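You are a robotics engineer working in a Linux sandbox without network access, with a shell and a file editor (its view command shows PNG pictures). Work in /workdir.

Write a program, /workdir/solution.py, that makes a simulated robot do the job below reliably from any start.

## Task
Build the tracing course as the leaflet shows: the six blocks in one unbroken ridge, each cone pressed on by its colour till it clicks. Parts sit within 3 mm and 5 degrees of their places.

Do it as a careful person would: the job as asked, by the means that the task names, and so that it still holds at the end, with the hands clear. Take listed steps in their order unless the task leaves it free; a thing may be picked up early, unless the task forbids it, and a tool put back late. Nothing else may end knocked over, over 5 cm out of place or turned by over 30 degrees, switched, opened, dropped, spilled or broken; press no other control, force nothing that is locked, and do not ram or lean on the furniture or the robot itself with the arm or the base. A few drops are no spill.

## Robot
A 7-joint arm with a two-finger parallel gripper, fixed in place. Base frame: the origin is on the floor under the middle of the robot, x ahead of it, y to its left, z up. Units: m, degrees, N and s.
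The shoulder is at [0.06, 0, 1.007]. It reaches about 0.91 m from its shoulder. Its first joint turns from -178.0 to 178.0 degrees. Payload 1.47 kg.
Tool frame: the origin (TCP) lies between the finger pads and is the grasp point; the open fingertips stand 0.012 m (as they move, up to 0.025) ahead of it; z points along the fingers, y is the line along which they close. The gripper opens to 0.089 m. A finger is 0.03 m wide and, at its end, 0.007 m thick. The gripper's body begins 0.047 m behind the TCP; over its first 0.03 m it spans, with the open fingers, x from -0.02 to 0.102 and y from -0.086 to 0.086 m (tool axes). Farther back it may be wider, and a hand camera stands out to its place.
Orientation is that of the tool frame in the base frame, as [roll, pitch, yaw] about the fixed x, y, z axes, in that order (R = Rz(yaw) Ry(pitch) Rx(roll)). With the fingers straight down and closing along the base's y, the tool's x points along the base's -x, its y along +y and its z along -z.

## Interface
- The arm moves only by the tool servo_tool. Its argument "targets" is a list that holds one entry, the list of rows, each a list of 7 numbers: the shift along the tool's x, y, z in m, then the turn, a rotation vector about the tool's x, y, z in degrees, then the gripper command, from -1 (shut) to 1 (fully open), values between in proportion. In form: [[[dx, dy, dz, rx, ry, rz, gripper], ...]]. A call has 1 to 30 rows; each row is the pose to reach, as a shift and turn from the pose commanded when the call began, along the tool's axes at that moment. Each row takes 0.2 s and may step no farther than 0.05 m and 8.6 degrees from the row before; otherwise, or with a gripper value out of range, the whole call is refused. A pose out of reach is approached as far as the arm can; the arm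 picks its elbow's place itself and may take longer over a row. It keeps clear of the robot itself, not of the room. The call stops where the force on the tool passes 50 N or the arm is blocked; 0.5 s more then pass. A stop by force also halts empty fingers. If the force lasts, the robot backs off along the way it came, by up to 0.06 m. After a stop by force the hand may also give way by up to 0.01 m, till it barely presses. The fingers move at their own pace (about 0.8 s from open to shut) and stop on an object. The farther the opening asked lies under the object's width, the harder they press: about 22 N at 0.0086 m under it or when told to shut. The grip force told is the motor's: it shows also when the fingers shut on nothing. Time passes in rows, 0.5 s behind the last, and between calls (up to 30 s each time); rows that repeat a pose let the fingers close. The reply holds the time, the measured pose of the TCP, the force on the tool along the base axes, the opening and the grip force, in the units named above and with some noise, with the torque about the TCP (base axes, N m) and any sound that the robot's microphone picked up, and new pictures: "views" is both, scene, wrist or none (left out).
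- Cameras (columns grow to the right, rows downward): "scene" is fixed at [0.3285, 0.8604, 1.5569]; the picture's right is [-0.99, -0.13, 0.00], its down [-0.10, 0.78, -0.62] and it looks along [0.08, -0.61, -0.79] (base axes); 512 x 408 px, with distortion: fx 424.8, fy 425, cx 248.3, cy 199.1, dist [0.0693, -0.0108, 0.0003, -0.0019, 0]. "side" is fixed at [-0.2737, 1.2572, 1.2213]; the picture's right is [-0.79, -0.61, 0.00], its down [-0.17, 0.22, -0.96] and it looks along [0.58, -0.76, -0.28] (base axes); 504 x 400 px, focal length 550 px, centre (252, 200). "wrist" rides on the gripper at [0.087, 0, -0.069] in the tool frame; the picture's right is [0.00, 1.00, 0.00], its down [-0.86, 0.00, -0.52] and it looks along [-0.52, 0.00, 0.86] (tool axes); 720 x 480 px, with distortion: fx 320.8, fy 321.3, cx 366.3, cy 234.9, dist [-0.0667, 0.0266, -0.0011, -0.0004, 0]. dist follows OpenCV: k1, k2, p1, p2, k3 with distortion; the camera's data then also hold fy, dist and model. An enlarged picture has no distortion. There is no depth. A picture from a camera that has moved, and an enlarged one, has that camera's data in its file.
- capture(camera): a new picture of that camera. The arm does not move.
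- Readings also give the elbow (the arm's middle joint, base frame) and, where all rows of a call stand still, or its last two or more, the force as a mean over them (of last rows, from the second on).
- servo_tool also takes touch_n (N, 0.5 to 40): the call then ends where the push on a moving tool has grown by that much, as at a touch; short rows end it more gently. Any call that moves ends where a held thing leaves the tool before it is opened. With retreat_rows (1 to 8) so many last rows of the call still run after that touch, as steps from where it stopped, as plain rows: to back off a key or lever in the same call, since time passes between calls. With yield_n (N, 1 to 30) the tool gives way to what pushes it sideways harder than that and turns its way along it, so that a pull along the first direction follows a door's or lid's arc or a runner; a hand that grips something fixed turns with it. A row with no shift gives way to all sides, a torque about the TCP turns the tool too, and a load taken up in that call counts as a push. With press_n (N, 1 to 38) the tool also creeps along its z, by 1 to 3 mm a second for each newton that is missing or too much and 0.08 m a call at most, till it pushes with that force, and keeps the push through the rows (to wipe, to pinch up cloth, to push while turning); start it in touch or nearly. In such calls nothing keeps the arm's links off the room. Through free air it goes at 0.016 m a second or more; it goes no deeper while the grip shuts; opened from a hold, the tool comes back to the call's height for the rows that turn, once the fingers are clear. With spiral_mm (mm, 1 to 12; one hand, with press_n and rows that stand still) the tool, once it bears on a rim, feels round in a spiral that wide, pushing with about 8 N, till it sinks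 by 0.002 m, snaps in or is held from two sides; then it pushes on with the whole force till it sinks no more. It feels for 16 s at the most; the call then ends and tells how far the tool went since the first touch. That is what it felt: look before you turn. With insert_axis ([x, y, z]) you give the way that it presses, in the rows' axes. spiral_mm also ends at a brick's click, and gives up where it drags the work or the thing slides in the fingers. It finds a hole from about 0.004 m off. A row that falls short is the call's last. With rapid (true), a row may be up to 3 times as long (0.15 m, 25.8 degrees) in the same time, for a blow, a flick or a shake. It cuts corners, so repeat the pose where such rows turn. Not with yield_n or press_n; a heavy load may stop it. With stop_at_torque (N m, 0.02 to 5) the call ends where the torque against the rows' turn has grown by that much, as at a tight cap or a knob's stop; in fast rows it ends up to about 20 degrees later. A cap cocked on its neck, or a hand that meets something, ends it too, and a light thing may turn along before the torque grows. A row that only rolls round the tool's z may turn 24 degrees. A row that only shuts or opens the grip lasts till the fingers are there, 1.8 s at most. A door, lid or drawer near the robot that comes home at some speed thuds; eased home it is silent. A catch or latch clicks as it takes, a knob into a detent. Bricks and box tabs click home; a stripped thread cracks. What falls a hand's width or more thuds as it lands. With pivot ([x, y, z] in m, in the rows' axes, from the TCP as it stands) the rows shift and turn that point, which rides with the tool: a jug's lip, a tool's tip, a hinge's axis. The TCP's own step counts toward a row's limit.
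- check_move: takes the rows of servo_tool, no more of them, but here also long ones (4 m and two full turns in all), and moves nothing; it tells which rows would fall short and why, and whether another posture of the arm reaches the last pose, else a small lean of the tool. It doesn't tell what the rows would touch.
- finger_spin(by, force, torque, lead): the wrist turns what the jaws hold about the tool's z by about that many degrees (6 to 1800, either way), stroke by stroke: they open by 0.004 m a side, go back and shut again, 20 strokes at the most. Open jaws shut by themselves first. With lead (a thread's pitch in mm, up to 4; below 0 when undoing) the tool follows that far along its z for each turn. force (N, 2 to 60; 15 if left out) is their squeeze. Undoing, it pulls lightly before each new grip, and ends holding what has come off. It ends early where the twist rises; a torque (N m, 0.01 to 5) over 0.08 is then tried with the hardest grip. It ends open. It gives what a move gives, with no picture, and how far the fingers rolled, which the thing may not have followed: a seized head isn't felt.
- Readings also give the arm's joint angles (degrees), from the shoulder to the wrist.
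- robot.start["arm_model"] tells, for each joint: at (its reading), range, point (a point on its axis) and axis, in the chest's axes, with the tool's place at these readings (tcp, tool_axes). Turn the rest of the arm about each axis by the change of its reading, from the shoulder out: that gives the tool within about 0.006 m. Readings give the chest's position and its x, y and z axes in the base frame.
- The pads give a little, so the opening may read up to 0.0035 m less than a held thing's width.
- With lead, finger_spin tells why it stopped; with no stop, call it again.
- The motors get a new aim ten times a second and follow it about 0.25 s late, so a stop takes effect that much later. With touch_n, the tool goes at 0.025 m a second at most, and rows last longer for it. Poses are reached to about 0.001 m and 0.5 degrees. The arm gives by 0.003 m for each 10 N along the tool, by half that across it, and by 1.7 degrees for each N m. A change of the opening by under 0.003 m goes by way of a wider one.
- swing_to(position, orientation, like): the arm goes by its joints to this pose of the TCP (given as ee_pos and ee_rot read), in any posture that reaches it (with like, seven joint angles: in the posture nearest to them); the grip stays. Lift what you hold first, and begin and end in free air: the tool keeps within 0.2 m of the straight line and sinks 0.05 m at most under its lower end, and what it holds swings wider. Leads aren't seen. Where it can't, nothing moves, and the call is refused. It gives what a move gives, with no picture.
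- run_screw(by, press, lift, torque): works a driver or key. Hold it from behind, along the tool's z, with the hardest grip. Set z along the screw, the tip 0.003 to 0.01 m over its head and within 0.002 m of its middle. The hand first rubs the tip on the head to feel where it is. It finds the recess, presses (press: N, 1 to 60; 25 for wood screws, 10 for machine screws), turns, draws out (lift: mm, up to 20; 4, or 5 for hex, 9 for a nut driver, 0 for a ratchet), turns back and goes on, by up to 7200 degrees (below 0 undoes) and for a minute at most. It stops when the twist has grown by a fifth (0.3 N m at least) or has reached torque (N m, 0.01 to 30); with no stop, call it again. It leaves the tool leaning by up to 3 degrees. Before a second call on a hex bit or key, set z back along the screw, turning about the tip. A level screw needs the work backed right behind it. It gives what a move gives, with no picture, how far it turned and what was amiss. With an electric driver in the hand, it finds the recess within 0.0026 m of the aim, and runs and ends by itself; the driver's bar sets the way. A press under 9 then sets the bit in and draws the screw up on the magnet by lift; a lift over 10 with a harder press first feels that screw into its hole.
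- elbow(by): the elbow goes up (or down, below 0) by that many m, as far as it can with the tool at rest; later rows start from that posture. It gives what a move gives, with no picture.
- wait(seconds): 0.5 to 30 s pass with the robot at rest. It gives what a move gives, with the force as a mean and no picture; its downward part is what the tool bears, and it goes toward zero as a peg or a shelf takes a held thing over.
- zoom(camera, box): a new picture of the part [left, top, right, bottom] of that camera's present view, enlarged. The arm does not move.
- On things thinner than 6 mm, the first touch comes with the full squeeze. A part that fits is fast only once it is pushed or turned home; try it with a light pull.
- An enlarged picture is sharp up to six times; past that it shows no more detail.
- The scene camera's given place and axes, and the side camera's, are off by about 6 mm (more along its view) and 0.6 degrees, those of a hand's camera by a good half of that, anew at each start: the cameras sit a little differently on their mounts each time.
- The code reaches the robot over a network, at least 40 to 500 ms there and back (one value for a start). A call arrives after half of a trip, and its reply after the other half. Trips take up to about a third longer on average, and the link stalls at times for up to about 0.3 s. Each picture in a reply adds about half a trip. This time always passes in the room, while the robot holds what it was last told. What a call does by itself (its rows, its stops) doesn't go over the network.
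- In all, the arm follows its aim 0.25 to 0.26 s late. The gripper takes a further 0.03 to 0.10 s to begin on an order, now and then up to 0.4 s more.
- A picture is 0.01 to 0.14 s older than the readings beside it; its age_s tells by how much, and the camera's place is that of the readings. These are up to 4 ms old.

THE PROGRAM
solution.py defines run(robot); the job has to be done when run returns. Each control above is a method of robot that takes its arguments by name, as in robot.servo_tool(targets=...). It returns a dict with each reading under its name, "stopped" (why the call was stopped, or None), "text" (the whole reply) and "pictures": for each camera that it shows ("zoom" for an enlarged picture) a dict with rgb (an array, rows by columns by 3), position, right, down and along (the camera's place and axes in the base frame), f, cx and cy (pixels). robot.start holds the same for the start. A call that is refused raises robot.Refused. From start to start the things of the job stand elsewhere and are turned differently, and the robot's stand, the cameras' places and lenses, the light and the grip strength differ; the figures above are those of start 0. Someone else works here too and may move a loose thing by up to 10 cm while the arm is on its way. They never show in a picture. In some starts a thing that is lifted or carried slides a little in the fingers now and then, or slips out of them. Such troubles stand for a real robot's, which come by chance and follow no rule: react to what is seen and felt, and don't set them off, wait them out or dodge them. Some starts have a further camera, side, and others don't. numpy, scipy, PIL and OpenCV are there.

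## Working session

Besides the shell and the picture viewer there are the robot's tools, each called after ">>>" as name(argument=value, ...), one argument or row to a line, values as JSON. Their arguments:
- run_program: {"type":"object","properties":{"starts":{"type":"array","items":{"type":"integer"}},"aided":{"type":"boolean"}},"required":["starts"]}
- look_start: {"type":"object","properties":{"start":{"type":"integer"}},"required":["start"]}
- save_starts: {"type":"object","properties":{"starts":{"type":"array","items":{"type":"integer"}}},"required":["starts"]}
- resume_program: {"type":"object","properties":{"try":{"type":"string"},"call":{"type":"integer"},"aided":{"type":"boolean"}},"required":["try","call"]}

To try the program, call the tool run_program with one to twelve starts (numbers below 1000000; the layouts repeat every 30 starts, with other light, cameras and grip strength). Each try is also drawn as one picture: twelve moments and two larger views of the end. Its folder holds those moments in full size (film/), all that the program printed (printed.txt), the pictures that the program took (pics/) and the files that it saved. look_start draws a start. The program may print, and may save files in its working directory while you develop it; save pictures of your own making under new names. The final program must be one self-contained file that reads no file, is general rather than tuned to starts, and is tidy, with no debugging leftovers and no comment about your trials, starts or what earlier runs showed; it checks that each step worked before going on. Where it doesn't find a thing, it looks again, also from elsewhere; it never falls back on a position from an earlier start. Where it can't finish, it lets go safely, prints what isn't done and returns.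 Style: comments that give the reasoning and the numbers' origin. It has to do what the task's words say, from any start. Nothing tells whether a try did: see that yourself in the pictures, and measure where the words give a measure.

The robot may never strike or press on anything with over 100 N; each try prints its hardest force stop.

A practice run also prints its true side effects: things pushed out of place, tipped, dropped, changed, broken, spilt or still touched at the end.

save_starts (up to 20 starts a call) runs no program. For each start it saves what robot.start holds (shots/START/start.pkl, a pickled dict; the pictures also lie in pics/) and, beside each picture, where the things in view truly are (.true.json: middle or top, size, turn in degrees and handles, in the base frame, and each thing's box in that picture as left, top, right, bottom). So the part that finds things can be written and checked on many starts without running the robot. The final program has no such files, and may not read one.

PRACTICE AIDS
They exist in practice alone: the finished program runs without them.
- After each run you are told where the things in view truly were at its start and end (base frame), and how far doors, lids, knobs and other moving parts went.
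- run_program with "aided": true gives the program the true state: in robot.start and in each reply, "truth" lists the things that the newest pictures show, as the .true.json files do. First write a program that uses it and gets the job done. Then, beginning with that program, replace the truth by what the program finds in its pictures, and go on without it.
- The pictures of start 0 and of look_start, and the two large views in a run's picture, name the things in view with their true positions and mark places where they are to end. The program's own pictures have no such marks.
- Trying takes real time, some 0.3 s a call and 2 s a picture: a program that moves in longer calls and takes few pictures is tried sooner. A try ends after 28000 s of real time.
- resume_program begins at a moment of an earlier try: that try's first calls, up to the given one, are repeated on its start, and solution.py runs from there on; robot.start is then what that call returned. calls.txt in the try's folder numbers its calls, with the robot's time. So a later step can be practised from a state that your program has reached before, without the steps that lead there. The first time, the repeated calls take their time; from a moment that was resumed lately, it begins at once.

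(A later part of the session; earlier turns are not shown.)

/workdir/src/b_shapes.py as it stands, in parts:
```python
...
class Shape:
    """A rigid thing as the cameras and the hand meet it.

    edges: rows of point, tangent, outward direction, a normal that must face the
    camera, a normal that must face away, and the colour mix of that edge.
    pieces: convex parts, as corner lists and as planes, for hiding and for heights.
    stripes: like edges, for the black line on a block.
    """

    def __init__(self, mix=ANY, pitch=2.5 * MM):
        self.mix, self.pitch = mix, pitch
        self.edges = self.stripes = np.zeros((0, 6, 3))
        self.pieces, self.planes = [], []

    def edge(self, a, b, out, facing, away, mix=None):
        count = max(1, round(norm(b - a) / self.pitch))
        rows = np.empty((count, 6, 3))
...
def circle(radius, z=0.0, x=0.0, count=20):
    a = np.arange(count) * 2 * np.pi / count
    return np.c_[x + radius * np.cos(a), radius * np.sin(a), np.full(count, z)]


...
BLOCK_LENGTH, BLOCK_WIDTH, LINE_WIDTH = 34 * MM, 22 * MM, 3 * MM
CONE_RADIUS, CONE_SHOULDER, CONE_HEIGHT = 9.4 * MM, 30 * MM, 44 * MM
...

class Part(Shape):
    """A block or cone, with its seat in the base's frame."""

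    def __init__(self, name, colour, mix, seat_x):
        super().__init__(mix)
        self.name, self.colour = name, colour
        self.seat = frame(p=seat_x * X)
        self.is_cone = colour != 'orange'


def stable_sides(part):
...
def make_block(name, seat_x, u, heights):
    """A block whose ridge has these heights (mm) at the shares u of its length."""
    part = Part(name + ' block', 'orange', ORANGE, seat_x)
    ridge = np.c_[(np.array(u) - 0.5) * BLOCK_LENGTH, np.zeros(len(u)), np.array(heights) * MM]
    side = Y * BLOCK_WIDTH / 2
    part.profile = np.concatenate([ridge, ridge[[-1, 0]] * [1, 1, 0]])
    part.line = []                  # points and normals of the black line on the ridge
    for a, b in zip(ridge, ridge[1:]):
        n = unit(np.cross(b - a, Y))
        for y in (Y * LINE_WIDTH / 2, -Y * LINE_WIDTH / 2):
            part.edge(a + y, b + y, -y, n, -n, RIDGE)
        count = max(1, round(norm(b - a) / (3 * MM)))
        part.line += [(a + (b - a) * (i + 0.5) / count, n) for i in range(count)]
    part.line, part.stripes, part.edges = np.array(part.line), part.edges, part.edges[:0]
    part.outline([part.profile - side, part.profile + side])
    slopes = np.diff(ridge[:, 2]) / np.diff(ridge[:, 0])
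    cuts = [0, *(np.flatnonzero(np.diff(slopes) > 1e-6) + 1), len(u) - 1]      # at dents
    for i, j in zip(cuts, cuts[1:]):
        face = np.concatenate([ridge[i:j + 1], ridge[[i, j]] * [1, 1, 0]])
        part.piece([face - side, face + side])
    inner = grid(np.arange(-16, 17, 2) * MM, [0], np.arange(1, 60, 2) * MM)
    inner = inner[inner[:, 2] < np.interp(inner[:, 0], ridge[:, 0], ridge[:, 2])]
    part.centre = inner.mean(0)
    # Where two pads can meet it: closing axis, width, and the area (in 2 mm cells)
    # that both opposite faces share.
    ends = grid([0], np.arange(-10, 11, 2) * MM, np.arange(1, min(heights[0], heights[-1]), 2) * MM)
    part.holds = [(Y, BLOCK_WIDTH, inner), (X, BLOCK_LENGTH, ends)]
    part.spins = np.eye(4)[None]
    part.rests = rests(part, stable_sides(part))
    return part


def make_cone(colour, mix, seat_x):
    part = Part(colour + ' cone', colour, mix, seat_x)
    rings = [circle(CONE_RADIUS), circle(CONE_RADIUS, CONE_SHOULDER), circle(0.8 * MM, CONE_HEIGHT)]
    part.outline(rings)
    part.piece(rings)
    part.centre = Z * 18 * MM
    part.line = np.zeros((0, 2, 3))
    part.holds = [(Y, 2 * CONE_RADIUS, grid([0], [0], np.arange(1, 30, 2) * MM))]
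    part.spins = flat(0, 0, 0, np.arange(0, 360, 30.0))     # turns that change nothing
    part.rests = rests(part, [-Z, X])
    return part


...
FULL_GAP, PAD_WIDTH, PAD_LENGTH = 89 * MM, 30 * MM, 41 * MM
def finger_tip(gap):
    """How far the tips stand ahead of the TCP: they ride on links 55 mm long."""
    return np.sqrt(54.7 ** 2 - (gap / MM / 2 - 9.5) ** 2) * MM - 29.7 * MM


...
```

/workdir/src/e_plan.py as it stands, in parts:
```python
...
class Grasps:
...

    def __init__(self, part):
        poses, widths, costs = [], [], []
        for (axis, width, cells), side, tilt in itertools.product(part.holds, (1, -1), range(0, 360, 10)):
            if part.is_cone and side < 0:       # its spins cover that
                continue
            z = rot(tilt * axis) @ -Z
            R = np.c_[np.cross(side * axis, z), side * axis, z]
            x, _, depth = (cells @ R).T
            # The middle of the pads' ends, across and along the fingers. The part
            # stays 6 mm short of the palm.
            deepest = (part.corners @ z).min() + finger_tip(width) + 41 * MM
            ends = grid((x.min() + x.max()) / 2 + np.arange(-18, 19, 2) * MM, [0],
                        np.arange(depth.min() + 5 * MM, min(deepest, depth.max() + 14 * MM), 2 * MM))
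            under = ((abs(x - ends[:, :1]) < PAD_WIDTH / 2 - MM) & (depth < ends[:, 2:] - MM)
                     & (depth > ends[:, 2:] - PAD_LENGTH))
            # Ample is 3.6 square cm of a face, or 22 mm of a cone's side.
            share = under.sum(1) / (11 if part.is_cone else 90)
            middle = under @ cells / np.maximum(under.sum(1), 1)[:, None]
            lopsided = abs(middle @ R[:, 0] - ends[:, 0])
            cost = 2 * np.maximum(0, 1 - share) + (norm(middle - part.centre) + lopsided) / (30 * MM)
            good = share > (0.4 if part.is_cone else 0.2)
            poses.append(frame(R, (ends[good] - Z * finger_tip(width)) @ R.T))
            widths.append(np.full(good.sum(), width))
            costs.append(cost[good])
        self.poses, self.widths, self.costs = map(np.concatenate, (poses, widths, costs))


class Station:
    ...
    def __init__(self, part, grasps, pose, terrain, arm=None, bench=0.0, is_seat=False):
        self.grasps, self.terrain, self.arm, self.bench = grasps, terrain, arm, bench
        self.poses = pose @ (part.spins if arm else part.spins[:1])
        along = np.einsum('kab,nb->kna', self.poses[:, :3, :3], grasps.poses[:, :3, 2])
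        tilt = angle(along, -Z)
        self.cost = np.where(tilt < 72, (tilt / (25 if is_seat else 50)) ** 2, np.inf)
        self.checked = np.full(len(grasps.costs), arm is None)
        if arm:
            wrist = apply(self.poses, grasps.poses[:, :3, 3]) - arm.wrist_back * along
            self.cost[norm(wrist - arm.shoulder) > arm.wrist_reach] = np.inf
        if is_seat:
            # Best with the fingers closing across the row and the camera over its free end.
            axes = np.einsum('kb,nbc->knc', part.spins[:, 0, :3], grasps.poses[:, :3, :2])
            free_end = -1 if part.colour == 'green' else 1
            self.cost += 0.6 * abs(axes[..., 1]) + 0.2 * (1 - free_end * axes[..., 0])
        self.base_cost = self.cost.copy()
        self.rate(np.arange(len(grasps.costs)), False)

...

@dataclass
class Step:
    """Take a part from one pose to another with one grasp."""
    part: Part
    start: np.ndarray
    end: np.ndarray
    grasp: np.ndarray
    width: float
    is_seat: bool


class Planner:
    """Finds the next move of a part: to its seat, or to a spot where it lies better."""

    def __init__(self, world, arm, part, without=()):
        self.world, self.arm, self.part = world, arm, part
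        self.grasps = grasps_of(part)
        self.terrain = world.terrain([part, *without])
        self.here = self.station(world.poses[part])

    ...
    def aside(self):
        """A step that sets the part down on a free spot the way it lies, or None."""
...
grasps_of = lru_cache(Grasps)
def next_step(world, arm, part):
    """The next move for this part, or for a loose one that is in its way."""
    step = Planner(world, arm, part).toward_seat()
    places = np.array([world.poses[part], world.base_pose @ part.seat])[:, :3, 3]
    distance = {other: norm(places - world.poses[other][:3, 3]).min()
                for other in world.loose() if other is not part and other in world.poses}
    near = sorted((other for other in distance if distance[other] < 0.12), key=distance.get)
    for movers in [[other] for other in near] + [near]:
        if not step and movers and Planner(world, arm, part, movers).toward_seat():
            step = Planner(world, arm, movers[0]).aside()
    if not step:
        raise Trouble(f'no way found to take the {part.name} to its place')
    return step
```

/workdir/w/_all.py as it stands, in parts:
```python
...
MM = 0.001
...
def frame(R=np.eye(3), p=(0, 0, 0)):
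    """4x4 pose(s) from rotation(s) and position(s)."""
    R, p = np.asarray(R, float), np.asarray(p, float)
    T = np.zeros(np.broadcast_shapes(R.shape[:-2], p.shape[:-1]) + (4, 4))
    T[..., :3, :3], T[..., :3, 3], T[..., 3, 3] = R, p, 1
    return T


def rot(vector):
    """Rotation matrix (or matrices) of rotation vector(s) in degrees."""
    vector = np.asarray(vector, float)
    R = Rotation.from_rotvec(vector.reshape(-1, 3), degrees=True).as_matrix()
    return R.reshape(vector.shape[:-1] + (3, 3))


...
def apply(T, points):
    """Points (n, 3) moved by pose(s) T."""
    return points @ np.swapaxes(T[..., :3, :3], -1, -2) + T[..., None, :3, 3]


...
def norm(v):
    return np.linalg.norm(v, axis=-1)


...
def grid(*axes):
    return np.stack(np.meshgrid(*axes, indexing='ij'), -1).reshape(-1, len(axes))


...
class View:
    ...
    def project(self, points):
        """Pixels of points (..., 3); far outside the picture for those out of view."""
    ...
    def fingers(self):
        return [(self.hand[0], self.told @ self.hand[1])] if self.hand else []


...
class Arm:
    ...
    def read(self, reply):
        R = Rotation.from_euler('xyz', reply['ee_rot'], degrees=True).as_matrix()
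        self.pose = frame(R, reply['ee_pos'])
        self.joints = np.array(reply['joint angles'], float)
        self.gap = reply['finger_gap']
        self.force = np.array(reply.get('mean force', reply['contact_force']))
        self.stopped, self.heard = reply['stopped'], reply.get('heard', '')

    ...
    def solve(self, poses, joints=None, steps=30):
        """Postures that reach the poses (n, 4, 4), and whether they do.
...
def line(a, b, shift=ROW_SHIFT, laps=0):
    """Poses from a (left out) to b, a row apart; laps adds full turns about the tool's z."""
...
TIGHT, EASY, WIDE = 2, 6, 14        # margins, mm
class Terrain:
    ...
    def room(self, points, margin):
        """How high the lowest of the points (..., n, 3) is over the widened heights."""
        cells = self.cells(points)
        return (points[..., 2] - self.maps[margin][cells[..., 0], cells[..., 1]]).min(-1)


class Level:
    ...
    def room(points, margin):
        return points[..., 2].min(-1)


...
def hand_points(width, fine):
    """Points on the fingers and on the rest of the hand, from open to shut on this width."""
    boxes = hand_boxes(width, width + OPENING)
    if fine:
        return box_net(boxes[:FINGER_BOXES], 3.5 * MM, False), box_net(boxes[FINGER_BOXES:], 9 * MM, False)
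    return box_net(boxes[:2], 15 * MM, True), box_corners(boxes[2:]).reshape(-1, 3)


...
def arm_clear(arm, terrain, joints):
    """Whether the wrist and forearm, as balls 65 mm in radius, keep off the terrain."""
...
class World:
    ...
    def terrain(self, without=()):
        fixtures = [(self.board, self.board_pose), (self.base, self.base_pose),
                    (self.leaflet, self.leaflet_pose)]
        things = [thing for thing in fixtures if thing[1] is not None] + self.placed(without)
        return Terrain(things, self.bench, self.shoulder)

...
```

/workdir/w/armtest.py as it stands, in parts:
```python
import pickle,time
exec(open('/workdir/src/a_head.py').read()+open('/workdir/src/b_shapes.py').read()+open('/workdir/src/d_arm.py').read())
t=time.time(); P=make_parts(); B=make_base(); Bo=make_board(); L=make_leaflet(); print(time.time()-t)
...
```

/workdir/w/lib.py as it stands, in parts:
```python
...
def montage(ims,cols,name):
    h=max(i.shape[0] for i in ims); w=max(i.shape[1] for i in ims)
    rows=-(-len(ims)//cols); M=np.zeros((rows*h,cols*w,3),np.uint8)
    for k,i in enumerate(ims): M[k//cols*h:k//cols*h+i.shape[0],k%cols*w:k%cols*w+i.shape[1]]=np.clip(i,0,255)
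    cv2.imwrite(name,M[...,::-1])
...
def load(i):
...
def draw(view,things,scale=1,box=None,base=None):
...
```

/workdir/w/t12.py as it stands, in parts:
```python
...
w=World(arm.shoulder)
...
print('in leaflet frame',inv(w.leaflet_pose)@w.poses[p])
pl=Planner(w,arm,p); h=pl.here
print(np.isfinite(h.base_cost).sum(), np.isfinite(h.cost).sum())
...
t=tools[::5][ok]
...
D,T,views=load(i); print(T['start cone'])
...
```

View /workdir/w/m.png

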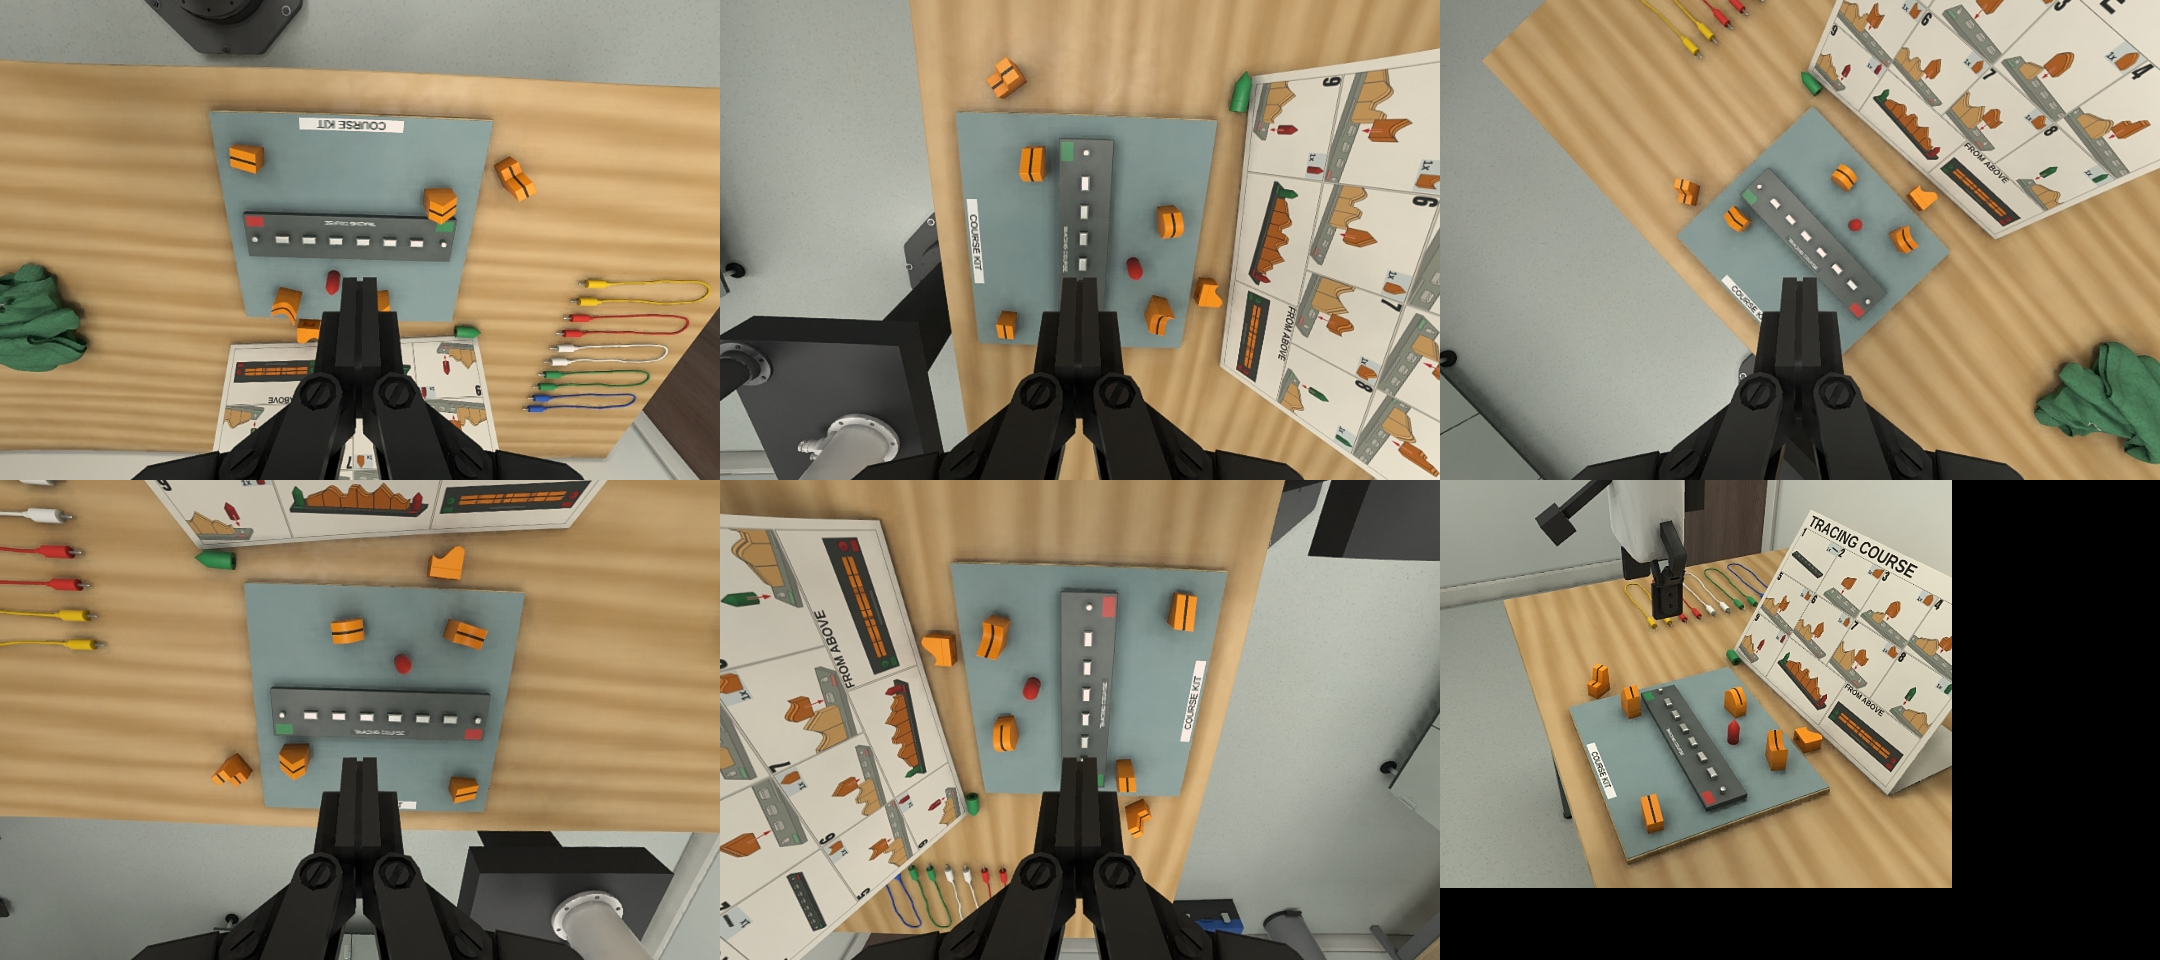

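```bash
cd /workdir; python3 - <<'E'
import re
def sub(f,a,b,n=1):
    s=open(f).read(); assert s.count(a)>=1,(f,a); open(f,'w').write(s.replace(a,b) if n==0 else s.replace(a,b,n))
f='src/b_shapes.py'
sub(f,"""    stripes: like edges, for the black line on a block.
""","""    stripes: like edges, for the black line on a block.
    line: points and normals along the middle of that line.
""")
sub(f,"""        self.pieces, self.planes = [], []
""","""        self.line = np.zeros((0, 2, 3))
        self.pieces, self.planes = [], []
""")
sub(f,"""class Part(Shape):""",'''@dataclass
class Hold:
    """Where two pads can meet a part."""
    axis: np.ndarray        # along which they close
    width: float
    cells: np.ndarray       # what the two opposite faces share, in 2 mm cells midway between
    ample: int              # so many cells under the pads hold it well
    least: int              # and so many just do
    cost: float = 0.0


class Part(Shape):''')
sub(f,"""    part.line = []                  # points and normals of the black line on the ridge
""","""    part.line = []
""")
sub(f,"""    # Where two pads can meet it: closing axis, width, and the area (in 2 mm cells)
    # that both opposite faces share.
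""","")
sub(f,"part.holds = [(Y, BLOCK_WIDTH, inner), (X, BLOCK_LENGTH, ends)]","part.holds = [Hold(Y, BLOCK_WIDTH, inner, 90, 19), Hold(X, BLOCK_LENGTH, ends, 90, 19)]")
sub(f,"""    part.line = np.zeros((0, 2, 3))
    part.holds = [(Y, 2 * CONE_RADIUS, grid([0], [0], np.arange(1, 30, 2) * MM))]
""","""    side = grid([0], [0], np.arange(1, 30, 2) * MM)
    # Tip to foot is a last resort, for a cone that lies along a wall.
    part.holds = [Hold(Y, 2 * CONE_RADIUS, side, 11, 5),
                  Hold(Z, CONE_HEIGHT, circle(4 * MM, CONE_HEIGHT / 2, count=8), 8, 8, cost=3)]
""")
f='src/e_plan.py'
a=open(f).read(); i=a.index("        for (axis, width, cells), side, tilt in"); j=a.index("        self.poses, self.widths, self.costs = map")
a=a[:i]+'''        sides = [1] if part.is_cone else [1, -1]        # a cone's spins cover the other
        for hold, side, tilt in itertools.product(part.holds, sides, range(0, 360, 10)):
            z = rot(tilt * hold.axis) @ (X if hold.axis[2] else -Z)
            R = np.c_[np.cross(side * hold.axis, z), side * hold.axis, z]
            x, y, depth = (hold.cells @ R).T
            # The middle of the pads' ends, across and along the fingers. The part
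            # stays 6 mm short of the palm.
            tip = finger_tip(hold.width)
            deepest = min((part.corners @ z).min() + tip + 41 * MM, depth.max() + 14 * MM)
            ends = grid((x.min() + x.max()) / 2 + np.arange(-18, 19, 2) * MM, y[:1],
                        np.arange(depth.min() + 5 * MM, deepest, 2 * MM))
            under = ((abs(x - ends[:, :1]) < PAD_WIDTH / 2 - MM) & (depth < ends[:, 2:] - MM)
                     & (depth > ends[:, 2:] - PAD_LENGTH))
            count = under.sum(1)
            middle = under @ hold.cells / np.maximum(count, 1)[:, None]
            lopsided = norm(middle - part.centre) + abs(middle @ R[:, 0] - ends[:, 0])
            cost = hold.cost + 2 * np.maximum(0, 1 - count / hold.ample) + lopsided / (30 * MM)
            good = count >= hold.least
            poses.append(frame(R, (ends[good] - Z * tip) @ R.T))
            widths.append(np.full(good.sum(), hold.width))
            costs.append(cost[good])
'''+a[j:]
open(f,'w').write(a)
sub(f,"""            self.cost += 0.6 * abs(axes[..., 1]) + 0.2 * (1 - free_end * axes[..., 0])
""","""            self.cost += 0.6 * abs(axes[..., 1]) + 0.2 * (1 - free_end * axes[..., 0]) + 0.3 * (tilt > 8)
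""")
E
cd w; export OMP_NUM_THREADS=1; python3 t10.py 25 7 13 28; python3 -c "
import pickle;s=pickle.load(open('/workdir/shots/0/start.pkl','rb'));print(s['arm_model']['range']);print(s.keys())"
```

```text
25 wave~89(0,0,X) wave~0(60,-30,X) wave(0,0) !!!green cone t 15
7 peak(-23,-1) t 9
13 ramp(11,10) t 7
28 step(10,9) wave~89(10,10,X) wave~0(60,-30,X) wave(0,-1) green(10,11) t 14
[[-175.0, 175.0], [-116.0, 118.0], [-175.0, 175.0], [-3.0, 181.0], [-175.0, 175.0], [-95.0, 178.0], [-175.0, 175.0]]
dict_keys(['stopped', 'text', 'time_s', 'ee_pos', 'ee_rot', 'contact_force', 'torque', 'finger_gap', 'grasp_force', 'joint angles', 'elbow', 'chest position', 'chest axes', 'pictures', 'arm_model'])
```

```bash
cd /workdir; cat runs/009_start4/printed.txt | cut -c1-400 | head -60; cat w/t7.py | head -60; cat w/t6.py | head -40
```

```text
a 2.2 [0.4601, -0.4399, 0.8815] [-180.0, 0.0, -180.0] F [0.0, 0.2, 0.5] gap 0.04 stop None 
wait 3.3 [0.4596, -0.4395, 0.8807] [-180.0, 0.1, -180.0] F [-0.2, -0.13, -0.02] gap 0.04 stop None 
wait 4.4 [0.4596, -0.4395, 0.8807] [-180.0, 0.1, -180.0] F [-0.06, -0.06, 0.04] gap 0.04 stop None 
wait 5.5 [0.4596, -0.4395, 0.8807] [-180.0, 0.1, -180.0] F [0.07, -0.15, -0.12] gap 0.04 stop None 
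wait 6.6 [0.4596, -0.4395, 0.8807] [-180.0, 0.1, -180.0] F [-0.28, 0.03, -0.02] gap 0.04 stop None 
zero 7.4 [0.4596, -0.4395, 0.8807] [-180.0, 0.1, -180.0] F [0.21, 0.0, 0.09] gap 0.04 stop None 
zero 8.2 [0.4597, -0.4395, 0.8807] [-180.0, 0.1, -180.0] F [-0.16, -0.07, 0.1] gap 0.04 stop None 
zero 9.0 [0.4596, -0.4395, 0.8807] [-180.0, 0.1, -180.0] F [0.01, 0.3, 0.13] gap 0.04 stop None 
zero 9.8 [0.4596, -0.4395, 0.8807] [-180.0, 0.1, -180.0] F [-0.21, -0.28, -0.37] gap 0.04 stop None 
zero 10.6 [0.4596, -0.4395, 0.8807] [-180.0, 0.1, -180.0] F [0.32, -0.2, -0.41] gap 0.04 stop None 
2mm 11.8 [0.4587, -0.4389, 0.8785] [-180.0, 0.1, -180.0] F [0.35, -0.02, -0.09] gap 0.04 stop None 
2mm 13.1 [0.4592, -0.4389, 0.8761] [-180.0, 0.1, -180.0] F [-0.16, -0.03, -0.28] gap 0.04 stop None 
2mm 14.2 [0.4586, -0.4382, 0.8741] [-180.0, 0.1, -180.0] F [-0.2, 0.31, 0.01] gap 0.04 stop None 
2mm 15.4 [0.458, -0.4381, 0.8717] [-180.0, 0.1, -180.0] F [-0.2, 0.03, -0.08] gap 0.04 stop None 
2mm 16.6 [0.4582, -0.4378, 0.8694] [-180.0, 0.1, -180.0] F [0.06, 0.26, -0.04] gap 0.04 stop None 
20mm 17.9 [0.4578, -0.4379, 0.8495] [-180.0, 0.1, -180.0] F [-0.23, -0.31, -0.34] gap 0.04 stop None 
wait 19.4 [0.4578, -0.4379, 0.8495] [-180.0, 0.1, -180.0] F [0.14, -0.04, -0.21] gap 0.04 stop None 
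20mm 20.7 [0.4578, -0.4381, 0.8295] [-180.0, 0.1, -180.0] F [-0.13, -0.15, -0.08] gap 0.04 stop None 
wait 22.3 [0.4578, -0.4382, 0.8297] [-180.0, 0.1, -180.0] F [0.09, 0.02, -0.02] gap 0.04 stop None 
20mm 23.5 [0.4579, -0.4371, 0.8087] [-180.0, 0.1, -180.0] F [-0.05, -0.56, -0.46] gap 0.04 stop None 
wait 25.1 [0.4579, -0.4371, 0.8088] [-180.0, 0.1, -180.0] F [0.01, -0.11, -0.06] gap 0.04 stop None 
closed 28.1 [0.4584, -0.4373, 0.7877] [-180.0, 0.1, -180.0] F [-0.24, 0.02, -0.12] gap 0.0188 stop None 
hover 32.0 [0.474, -0.349, 0.8148] [-180.0, 0.1, -180.0] F [0.16, 0.14, -0.51] gap 0.0188 stop None 
spiral 37.3 [0.4726, -0.3498, 0.7999] [179.9, 0.1, -180.0] F [-0.53, 0.09, 1.55] gap 0.0188 stop stopped in row 3: it sank and bears again, or is held from two sides; the commanded pose is now the measured one snap
time_s: 37.3
ee_pos: [0.4726, -0.3498, 0.7999]
ee_rot: [179.9, 0.1, -180.0]
contact_force: [-0.8, -1.0, 0.3]
mean force: [-0.53, 0.09, 1.55]
torque: [0.0, -0.03, -0.05]
finger_gap: 0.0188
grasp_force: 26.0
joint angles: [-44.8, 26.2, 4.8, 111.4, -3.0, 42.5, 141.8]
elbow: [0.1878, -0.1197, 1.2495]
joints allow a turn about the tool's z of: [70.0, -350.0]
the tool went since the first touch: [-0.0019, -0.0009, -0.0098]
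chest position: [-0.0001, 0.0001, 1.0071]
chest axes: [[1.0, 0.0, 0.0], [0.0, 1.0, 0.0], [0.0, 0.0, 1.0]]
heard: snap
stopped in row 3: it sank and bears again, or is held from two sides; the commanded pose is now the measured one
press 5 39.5 [0.4726, -0.3499, 0.7999] [-180.0, 0.1, -180.0] F [-1.78, 1.29, 4.69] gap 0.0188 stop None 
press 8 41.8 [0.4726, -0.3499, 0.7999] [-180.0, 0.1, -180.0] F [-2.9, 2.2, 7.57] gap 0.0188 stop None 
press 11 44.0 [0.4726, -0.3499, 0.7998] [-179.9, 0.1, -180.0] F [-4.07, 3.53, 10.8] gap 0.0188 stop None 
press 14 46.2 [0.4727, -0.35, 0.7998] [-179.9, 0.1, -180.0] F [-5.42, 4.52, 13.85] gap 0.0188 stop None 
press 17 48.4 [0.4727, -0.3501, 0.7998] [-179.9, 0.1, -180.0] F [-6.77, 5.38, 16.52] gap 0.0188 stop None 
time_s: 48.4
ee_pos: [0.4727, -0.3501, 0.7998]
ee_rot: [-179.9, 0.1, -180.0]
contact_force: [-7.0, 5.0, 16.9]
mean force: [-6.77, 5.38, 16.52]
torque: [0.08, 0.14, -0.01]
finger_gap: 0.0188
grasp_force: 26.6
joint angles: [-44.6, 26.3, 4.5, 111.3, -3.0, 42.4, 141.7]
elbow: [0.187, -0.119, 1.2445]
joints allow a turn about the tool's z of: [70.0, -350.0]
chest position: [-0.0005, 0.0004, 1.0071]
chest axes: [[1.0, 0.0, 0.0004], [0.0, 1.0, -0.0003], [-0.0004, 0.0003, 1.0]]
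open 50.2 [0.4727, -0.3501, 0.7998] [-180.0, 0.1, -180.0] F [-0.1, 0.12, -0.16] gap 0.0346 stop None 
at arch 54.2 [0.3915, -0.4547, 0.7789] [179.9, -0.2, -172.2] F [-0.5, 0.4, 0.6] gap 0.0397 stop None 
from lib import *
B=make_base()
D=pickle.load(open('/workdir/runs/007_start12/D.pkl','rb'))
views=[]
for d in D[:5]:
    p=d[-1]['pictures']; k=list(p)[0]; views.append(View(p[k],np.ones(3)))
    print(k,views[-1].f,views[-1].camera[:3,3])
mount,_=pickle.load(open('fine.pkl','rb'))[12]; print(mount[:3,3])
ims=[]
pose=flat(0.4,0.5,0.764,-90)
for v in views:
    v.camera=v.told@(mount if False else np.eye(4))
for v in views[3:]:
    p,sc=fit(B,pose,[v],stiffness(0.01,[.1,.1,3]),reaches=(20,12,8,4,3,2,2)); p=p[0]; print(p[:3,3],sc)
    for z in (0,0.0085):
        g=grid(np.arange(-40,40,0.125)*MM,np.arange(-150,150,0.125)*MM,[z])[:,[1,0,2]]
        im=sample(v.rgb,v.project(apply(p,g))).reshape(640,2400,3)[100 if z else 0:540 if z else 640].copy()
        im=np.clip(im,0,255).astype(np.uint8)
        for x in np.r_[TENON_X*1e3-7.5,TENON_X*1e3+7.5,-124,124] if z else (-138,-135,-113,113,135,138):
            X_=int(round((x+150)*8)); im[::3,X_]=(255,0,255)
        ims.append(im)
cv2.imwrite('m.png',np.vstack(ims)[...,::-1])
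from lib import *
B,BO,L=make_base(),make_board(),make_leaflet()
C=pickle.load(open('coarse.pkl','rb'))
A=[];M=[];S={}
for i in range(30):
    D,T,views=load(i); board,base,leaf=C[i]
    things=[(BO,board,stiffness(0.05,[0.05,0.05,10])),(B,base,stiffness(0.02,[3,3,10])),(L,leaf,stiffness(0.05,[0.2,0.2,10]))]
    mount,P=calibrate(things,views,np.eye(4),(10,8,6,4,3,2,2,2))
    S[i]=(mount,P)
    tb,tbo=T['course base'],T['course kit board']
    A.append(np.r_[np.array(tb['centre'])-tbo['centre'],(apply(P[1],np.array([[0,0,-.001]]))[0]-tb['centre']),P[0,:3,3]-tbo['centre']-Z*.006,P[2,2,3]-.74]*1e3)
    M.append(np.r_[mount[:3,3]*1e3,rotvec(mount[:3,:3])])
A=np.array(A);M=np.array(M)
print('scale',(A[:,:2]*(A[:,3:5]-A[:,6:8])).sum()/(A[:,:2]**2).sum()); print(A[:,3:].mean(0),A[:,3:].std(0)); print(M.mean(0),M.std(0))
pickle.dump(S,open('fine.pkl','wb'))
```

```bash
cd /workdir; sed -n 60,140p runs/009_start4/printed.txt | grep -v -E "^(time_s|ee_|contact|torque|finger|grasp|joint|elbow|chest|mean)" | cut -c1-300; cat runs/009_start4/calls.txt | cut -c1-260 | sed -n 24,60p; cd w; export OMP_NUM_THREADS=1; cat >> t12.py <<'E'
G=pl.grasps
sp,at=np.nonzero(np.isfinite(h.base_cost)); k=G.widths[at]>.04; sp,at=sp[k],at[k]; print(len(at),(G.widths>.04).sum())
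tools=h.poses[sp]@G.poses[at]
q,ok=arm.solve(tools[::3]); t=tools[::3][ok]; print(ok.sum())
f,b=(apply(t,x) for x in hand_points(CONE_HEIGHT,True))
rf,rb=pl.terrain.room(f,TIGHT),pl.terrain.room(b,EASY)
for k in np.argsort(-np.minimum(rf-.0025,rb-.006))[:10]: print(t[k,:3,2],t[k,:3,1],rf[k],rb[k],arm_clear(arm,pl.terrain,q[ok][k:k+1]))
E
python3 t12.py | tail -13
```

```text
at arch 54.2 [0.3915, -0.4547, 0.7789] [179.9, -0.2, -172.2] F [-0.5, 0.4, 0.6] gap 0.0397 stop None 
closed 56.2 [0.3915, -0.4546, 0.7788] [179.9, -0.2, -172.2] F [-0.06, 0.07, 0.1] gap 0.022 stop None 
lifted 57.6 [0.3921, -0.4548, 0.8496] [179.9, -0.2, -172.2] F [-0.22, 0.32, 0.16] gap 0.022 stop None 
hover 60.3 [0.4007, -0.3485, 0.8058] [179.9, 0.0, -179.8] F [0.28, -0.18, -0.81] gap 0.022 stop None 
spiral 78.9 [0.3989, -0.3495, 0.7912] [179.7, 0.5, -179.2] F [0.56, -0.4, 4.75] gap 0.022 stop stopped in row 3: it sank and bears again, or is held from two sides; the commanded pose is now the measured one 
the tool went since the first touch: [-0.0026, 0.0002, 0.0001]
stopped in row 3: it sank and bears again, or is held from two sides; the commanded pose is now the measured one
up 80.1 [0.3989, -0.3498, 0.7944] [179.7, 0.6, -179.2] F [2.49, 0.95, -1.14] gap 0.022 stop None 
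[0.0005, 0] 81.5 [0.3987, -0.35, 0.7953] [179.7, 0.7, -179.2] F [3.68, 0.38, -0.8] gap 0.022 stop None 
[0.0005, 0] 82.9 [0.3987, -0.35, 0.7954] [179.7, 0.7, -179.2] F [3.38, 0.58, -0.83] gap 0.022 stop None 
[0.0005, 0] 84.3 [0.3987, -0.35, 0.7953] [179.7, 0.7, -179.2] F [3.08, 1.22, 0.81] gap 0.022 stop None 
[-0.002, 0] 85.7 [0.3986, -0.3499, 0.7945] [179.7, 0.5, -179.3] F [0.83, 0.7, 0.55] gap 0.022 stop None 
[-0.0005, 0] 87.1 [0.3993, -0.3499, 0.7952] [179.6, 0.5, -179.3] F [-0.29, 1.67, -0.68] gap 0.022 stop None 
[-0.0005, 0] 88.5 [0.3993, -0.3499, 0.7952] [179.7, 0.5, -179.2] F [-0.14, 0.47, -0.36] gap 0.022 stop None 
[0.0015, 0.0005] 89.9 [0.3988, -0.3492, 0.795] [179.7, 0.5, -179.2] F [0.53, -0.17, -0.37] gap 0.022 stop None 
[0, 0.0005] 91.3 [0.3992, -0.3491, 0.795] [179.8, 0.5, -179.3] F [-0.47, -1.95, -0.12] gap 0.022 stop None 
[0, 0.0005] 92.8 [0.3994, -0.3493, 0.795] [179.8, 0.5, -179.3] F [-0.65, -2.31, -0.25] gap 0.022 stop None 
[0, -0.002] 94.2 [0.3989, -0.3497, 0.7947] [179.7, 0.5, -179.2] F [0.17, -0.33, -0.36] gap 0.022 stop None 
[0, -0.0005] 95.6 [0.3988, -0.3497, 0.7948] [179.7, 0.5, -179.2] F [0.13, 0.54, -0.44] gap 0.022 stop None 
[0, -0.0005] 97.0 [0.399, -0.3499, 0.7944] [179.5, 0.5, -179.2] F [-0.09, 2.78, 0.24] gap 0.022 stop None 
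[0, 0.0015] 98.4 [0.399, -0.3497, 0.7954] [179.7, 0.5, -179.2] F [0.11, 0.92, -0.22] gap 0.022 stop None 
open 99.8 [0.399, -0.3497, 0.7954] [179.7, 0.5, -179.2] F [-0.01, -0.01, -0.09] gap 0.0356 stop None 
24 29.3 s servo_tool
25 30.6 s servo_tool
26 32.0 s servo_tool
27 37.3 s servo_tool
28 39.5 s servo_tool
29 41.8 s servo_tool
30 44.0 s servo_tool
31 46.2 s servo_tool
32 48.4 s servo_tool
33 50.2 s servo_tool
34 51.4 s servo_tool
35 52.8 s servo_tool
36 54.2 s servo_tool
37 56.2 s servo_tool
38 57.6 s servo_tool
39 58.8 s servo_tool
40 60.3 s servo_tool
41 78.9 s servo_tool
42 80.1 s servo_tool
43 81.5 s servo_tool
44 82.9 s servo_tool
45 84.3 s servo_tool
46 85.7 s servo_tool
47 87.1 s servo_tool
48 88.5 s servo_tool
49 89.9 s servo_tool
50 91.3 s servo_tool
51 92.8 s servo_tool
52 94.2 s servo_tool
53 95.6 s servo_tool
54 97.0 s servo_tool
55 98.4 s servo_tool
56 99.8 s servo_tool
[ 0.506   0.129  -0.8529] [ 0.8626 -0.0774  0.5   ] -0.002737274674733836 0.02758320366726874 [ True]
[ 0.506   0.129  -0.8529] [-0.8626  0.0774 -0.5   ] -0.00303804214109471 0.027282436200907867 [ True]
[ 0.4985  0.2987 -0.8138] [-0.8626  0.0774 -0.5   ] -0.004118039082112723 0.012051700293746803 [ True]
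[ 0.4985  0.2987 -0.8138] [ 0.8626 -0.0774  0.5   ] -0.004118039082112723 0.012051700293746692 [ True]
[ 0.506   0.129  -0.8529] [ 0.8626 -0.0774  0.5   ] -0.004241112006538206 0.02607936633546437 [ True]
[ 0.476   0.4593 -0.75  ] [ 0.8626 -0.0774  0.5   ] -0.004394205850189126 0.01410286905443825 [ True]
[ 0.4985  0.2987 -0.8138] [ 0.8626 -0.0774  0.5   ] -0.004411248480249985 0.022544838220761698 [ True]
[ 0.506   0.129  -0.8529] [-0.8626  0.0774 -0.5   ] -0.00454187947289908 0.02425393446709545 [ True]
[ 0.4985  0.2987 -0.8138] [ 0.8626 -0.0774  0.5   ] -0.0047104353475647676 0.011457813912175263 [ True]
[ 0.4985  0.2987 -0.8138] [-0.8626  0.0774 -0.5   ] -0.0047104353475647676 0.011457813912175374 [ True]
{'name': 'start cone', 'centre': [0.628, 0.597, 0.749], 'size': [0.019, 0.019, 0.044], 'yaw': -4.0, 'tilt': 90, 'foot_top_z': [0.736, 0.762]}
2460 2680
0
```

```bash
cd /workdir; python3 - <<'E'
def sub(f,a,b,n=1):
    s=open(f).read(); assert s.count(a)>=1,(f,a); open(f,'w').write(s.replace(a,b) if n==0 else s.replace(a,b,n))
f='src/b_shapes.py'
sub(f,"""    side = grid([0], [0], np.arange(1, 30, 2) * MM)
    # Tip to foot is a last resort, for a cone that lies along a wall.
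    part.holds = [Hold(Y, 2 * CONE_RADIUS, side, 11, 5),
                  Hold(Z, CONE_HEIGHT, circle(4 * MM, CONE_HEIGHT / 2, count=8), 8, 8, cost=3)]
""","""    part.holds = [Hold(Y, 2 * CONE_RADIUS, grid([0], [0], np.arange(1, 30, 2) * MM), 11, 5)]
    # Tip to foot, for a cone that lies along a wall. Friction holds it even askew.
    for skew in (0, 25):
        axis = rot(skew * X) @ Z
        ends = np.array([Z * CONE_HEIGHT, Y * CONE_RADIUS * (skew > 0)])
        midway = ends - np.outer((ends - ends.mean(0)) @ axis, axis)
        cells = (midway[:, None] + circle(3 * MM, count=8) @ rot(skew * X).T).reshape(-1, 3)
        part.pinches.append(Hold(axis, (ends[0] - ends[1]) @ axis, cells, 16, 16, cost=1 + skew / 25))
""")
sub(f,"""        self.is_cone = colour != 'orange'
""","""        self.is_cone = colour != 'orange'
        self.pinches = []           # holds that will do for moving it aside only
""")
f='src/e_plan.py'
sub(f,"""    def __init__(self, part):
        poses, widths, costs = [], [], []
""","""    def __init__(self, part, with_pinches):
        poses, widths, costs = [], [], []
        holds = part.holds + part.pinches * with_pinches
""")
sub(f,"itertools.product(part.holds, sides","itertools.product(holds, sides")
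sub(f,"""    def __init__(self, world, arm, part, without=()):""","""    def __init__(self, world, arm, part, without=(), with_pinches=False):""")
sub(f,"grasps_of(part)","grasps_of(part, with_pinches)")
sub(f,"""            step = Planner(world, arm, movers[0]).aside()
""","""            step = Planner(world, arm, movers[0], with_pinches=True).aside()
    step = step or Planner(world, arm, part, with_pinches=True).aside()
""")
E
cd w; export OMP_NUM_THREADS=1; python3 t10.py 25; sed -i 's/pl=Planner(w,arm,p)/pl=Planner(w,arm,p,with_pinches=True)/' t12.py; python3 t12.py | tail -12
```

```text
25 wave~89(0,0,X) wave~0(60,-30,X) wave(0,0) !!!green cone t 19
4349 4620
510
[ 0.6691  0.0851 -0.7383] [0.2914 0.8838 0.366 ] -0.01576312909834099 -0.0012993285277074218 [ True]
[ 0.6691  0.265  -0.6943] [0.081  0.9027 0.4226] -0.01935487592544638 -0.007381730356603722 [ True]
[ 0.6691  0.0851 -0.7383] [0.2914 0.8838 0.366 ] -0.01984938324472696 -0.005386834371633675 [ True]
[ 0.2101  0.399  -0.8925] [0.081  0.9027 0.4226] -0.01986146008213363 0.0004338881300619546 [ True]
[ 0.6691  0.0851 -0.7383] [0.2914 0.8838 0.366 ] -0.020837843459367456 -0.005733079946436903 [ True]
[ 0.5402  0.1637 -0.8255] [0.2914 0.8838 0.366 ] -0.02104290714886048 -0.0029222750510113915 [ True]
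[ 0.2101  0.399  -0.8925] [0.081  0.9027 0.4226] -0.021159080060900393 0.0013721402346852374 [ True]
[ 0.2101  0.399  -0.8925] [0.081  0.9027 0.4226] -0.02133178056146312 -0.0010376840468078186 [ True]
[ 0.6691  0.0851 -0.7383] [0.2914 0.8838 0.366 ] -0.021392342647994944 -0.005039575517869266 [ True]
[ 0.3949  0.2373 -0.8875] [0.2914 0.8838 0.366 ] -0.021428397124014786 -0.0007038606452999252 [ True]
```

```bash
cd /workdir; python3 - <<'E'
def sub(f,a,b,n=1):
    s=open(f).read(); assert s.count(a)>=1,(f,a); open(f,'w').write(s.replace(a,b) if n==0 else s.replace(a,b,n))
f='src/e_plan.py'
sub(f,"""        sides = [1] if part.is_cone else [1, -1]        # a cone's spins cover the other
        for hold, side, tilt in itertools.product(holds, sides, range(0, 360, 10)):
""","""        for hold, side, tilt in itertools.product(holds, (1, -1), range(0, 360, 10)):
            if part.is_cone and side < 0 and not hold.axis[2]:      # its spins cover that
                continue
""")
E
cd w; export OMP_NUM_THREADS=1; python3 t10.py 25;  python3 t12.py | tail -12
```

```text
25 wave~89(0,0,X) wave~0(60,-30,X) wave(0,0) !!!green cone t 19
8698 9240
1022
[ 0.841   0.1367 -0.5234] [ 0.2835 -0.9354  0.2113] -0.005618846616780138 0.01051382169594317 [ True]
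[ 0.7483  0.078  -0.6588] [ 0.2835 -0.9354  0.2113] -0.007016013797274123 0.0203747871413823 [ True]
[ 0.841   0.1367 -0.5234] [ 0.2835 -0.9354  0.2113] -0.007269757587785919 0.00886291072493739 [ True]
[ 0.9344 -0.0101 -0.3561] [ 0.1295 -0.9216  0.366 ] -0.00805418529905122 -0.0024292377360677353 [ True]
[ 0.841   0.1367 -0.5234] [ 0.2835 -0.9354  0.2113] -0.008920668558791811 0.007212238172510599 [ True]
[ 0.7483  0.078  -0.6588] [ 0.2835 -0.9354  0.2113] -0.009302970147382794 0.01604264612610873 [ True]
[ 0.7483  0.078  -0.6588] [ 0.2835 -0.9354  0.2113] -0.010067602024236844 0.017613120292811812 [ True]
[ 0.9344 -0.0101 -0.3561] [ 0.1295 -0.9216  0.366 ] -0.010485976116534235 -0.004862995506828338 [ True]
[ 0.841   0.1367 -0.5234] [ 0.2835 -0.9354  0.2113] -0.010571579529797592 0.005561565620083919 [ True]
[ 0.9344 -0.0101 -0.3561] [ 0.1295 -0.9216  0.366 ] -0.010781107365531062 -0.005155146523586396 [ True]
```

```bash
cd /workdir/w; export OMP_NUM_THREADS=1; cat >> t12.py <<'E'
print('----')
k=abs(tools[:,2,1])<.05; t=tools[k]; q,ok=arm.solve(t); print(len(t),ok.sum())
f,b=(apply(t,x) for x in hand_points(CONE_HEIGHT,True))
rf,rb=pl.terrain.room(f,TIGHT),pl.terrain.room(b,EASY)
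seen=set()
for k in np.argsort(-np.minimum(rf-.0025,rb-.006)):
    key=tuple(t[k,:3,1:3].round(2).ravel())
    if key in seen: continue
    seen.add(key); print(t[k,:3,2],t[k,:3,1],t[k,:3,3],round(rf[k],4),round(rb[k],4),ok[k],q[k].round())
    if len(seen)>12: break
print(T['course leaflet'])
ims=[]
for v in views:
    v.camera=v.told@mount
    u=v.project(w.poses[p][:3,3]); ims.append(draw(v,[(p,w.poses[p]),(w.leaflet,w.leaflet_pose)],5,(u[0]-50,u[1]-50,u[0]+50,u[1]+50)))
montage(ims,3,'m.png')
E
python3 t12.py | sed -n '/----/,$p'
```

```text
----
5628 454
[ 0.8626 -0.0774 -0.5   ] [-0.0894 -0.996   0.    ] [0.6177 0.5983 0.7688] 0.0033 0.0117 False [ 66.  86. -32.  33. -36.  47.  96.]
[ 0.763  -0.0685 -0.6428] [-0.0894 -0.996   0.    ] [0.618  0.5983 0.77  ] 0.002 0.0171 False [ 62.  83. -22.  33. -32.  48.  86.]
[ 0.9359 -0.084  -0.342 ] [-0.0894 -0.996   0.    ] [0.6129 0.5988 0.7674] -0.0002 0.0021 False [ 67.  88. -31.  33. -50.  50. 108.]
[ 0.763  -0.0685 -0.6428] [0.0894 0.996  0.    ] [0.6193 0.5982 0.7716] 0.0018 -0.0113 False [ 62.  82. -22.  33. -32.  48. -94.]
[ 0.7204  0.2604 -0.6428] [ 0.3399 -0.9404  0.    ] [0.6178 0.5917 0.7567] -0.018 0.0037 True [ 63.  72. -28.  63. -35.  10.  76.]
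[ 0.8145  0.2944 -0.5   ] [ 0.3399 -0.9404  0.    ] [0.6212 0.5929 0.7583] -0.0197 -0.0025 True [ 76.  81. -51.  66. -24.   0.  87.]
[ 0.8837  0.3194 -0.342 ] [ 0.3399 -0.9404  0.    ] [0.6226 0.5934 0.7637] -0.0203 -0.0141 True [ 84.  96. -71.  68.  -1.  -4.  87.]
[ 0.4702  0.17   -0.866 ] [ 0.3399 -0.9404  0.    ] [0.6201 0.5925 0.7622] -0.0217 0.0174 True [ 51.  76.  -6.  40. -16.  39.  41.]
[ 0.4702  0.17   -0.866 ] [-0.3399  0.9404  0.    ] [0.6201 0.5925 0.7622] -0.0217 0.0119 True [  51.   76.   -6.   40.  -16.   39. -139.]
[ 0.6045  0.2185 -0.766 ] [-0.3399  0.9404  0.    ] [0.6192 0.5922 0.7588] -0.0224 -0.0143 True [  55.   71.  -13.   56.  -26.   22. -124.]
[ 0.6045  0.2185 -0.766 ] [ 0.3399 -0.9404  0.    ] [0.6192 0.5922 0.7588] -0.0224 0.01 True [ 55.  71. -13.  56. -26.  22.  56.]
[ 0.7204  0.2604 -0.6428] [-0.3399  0.9404  0.    ] [0.625  0.5943 0.7658] -0.0236 -0.0294 True [  61.   71.  -25.   60.  -36.   12. -105.]
[ 0.8626 -0.0774 -0.5   ] [0.0894 0.996  0.    ] [0.616  0.5985 0.7697] 0.0031 -0.034 False [ 65.  86. -28.  33. -39.  48. -83.]
{'name': 'course leaflet', 'centre': [0.752, 0.414, 0.873], 'size': [0.42, 0.193, 0.265], 'yaw': -85.0, 'tilt': 0, 'foot_top_z': [0.74, 1.005]}
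```

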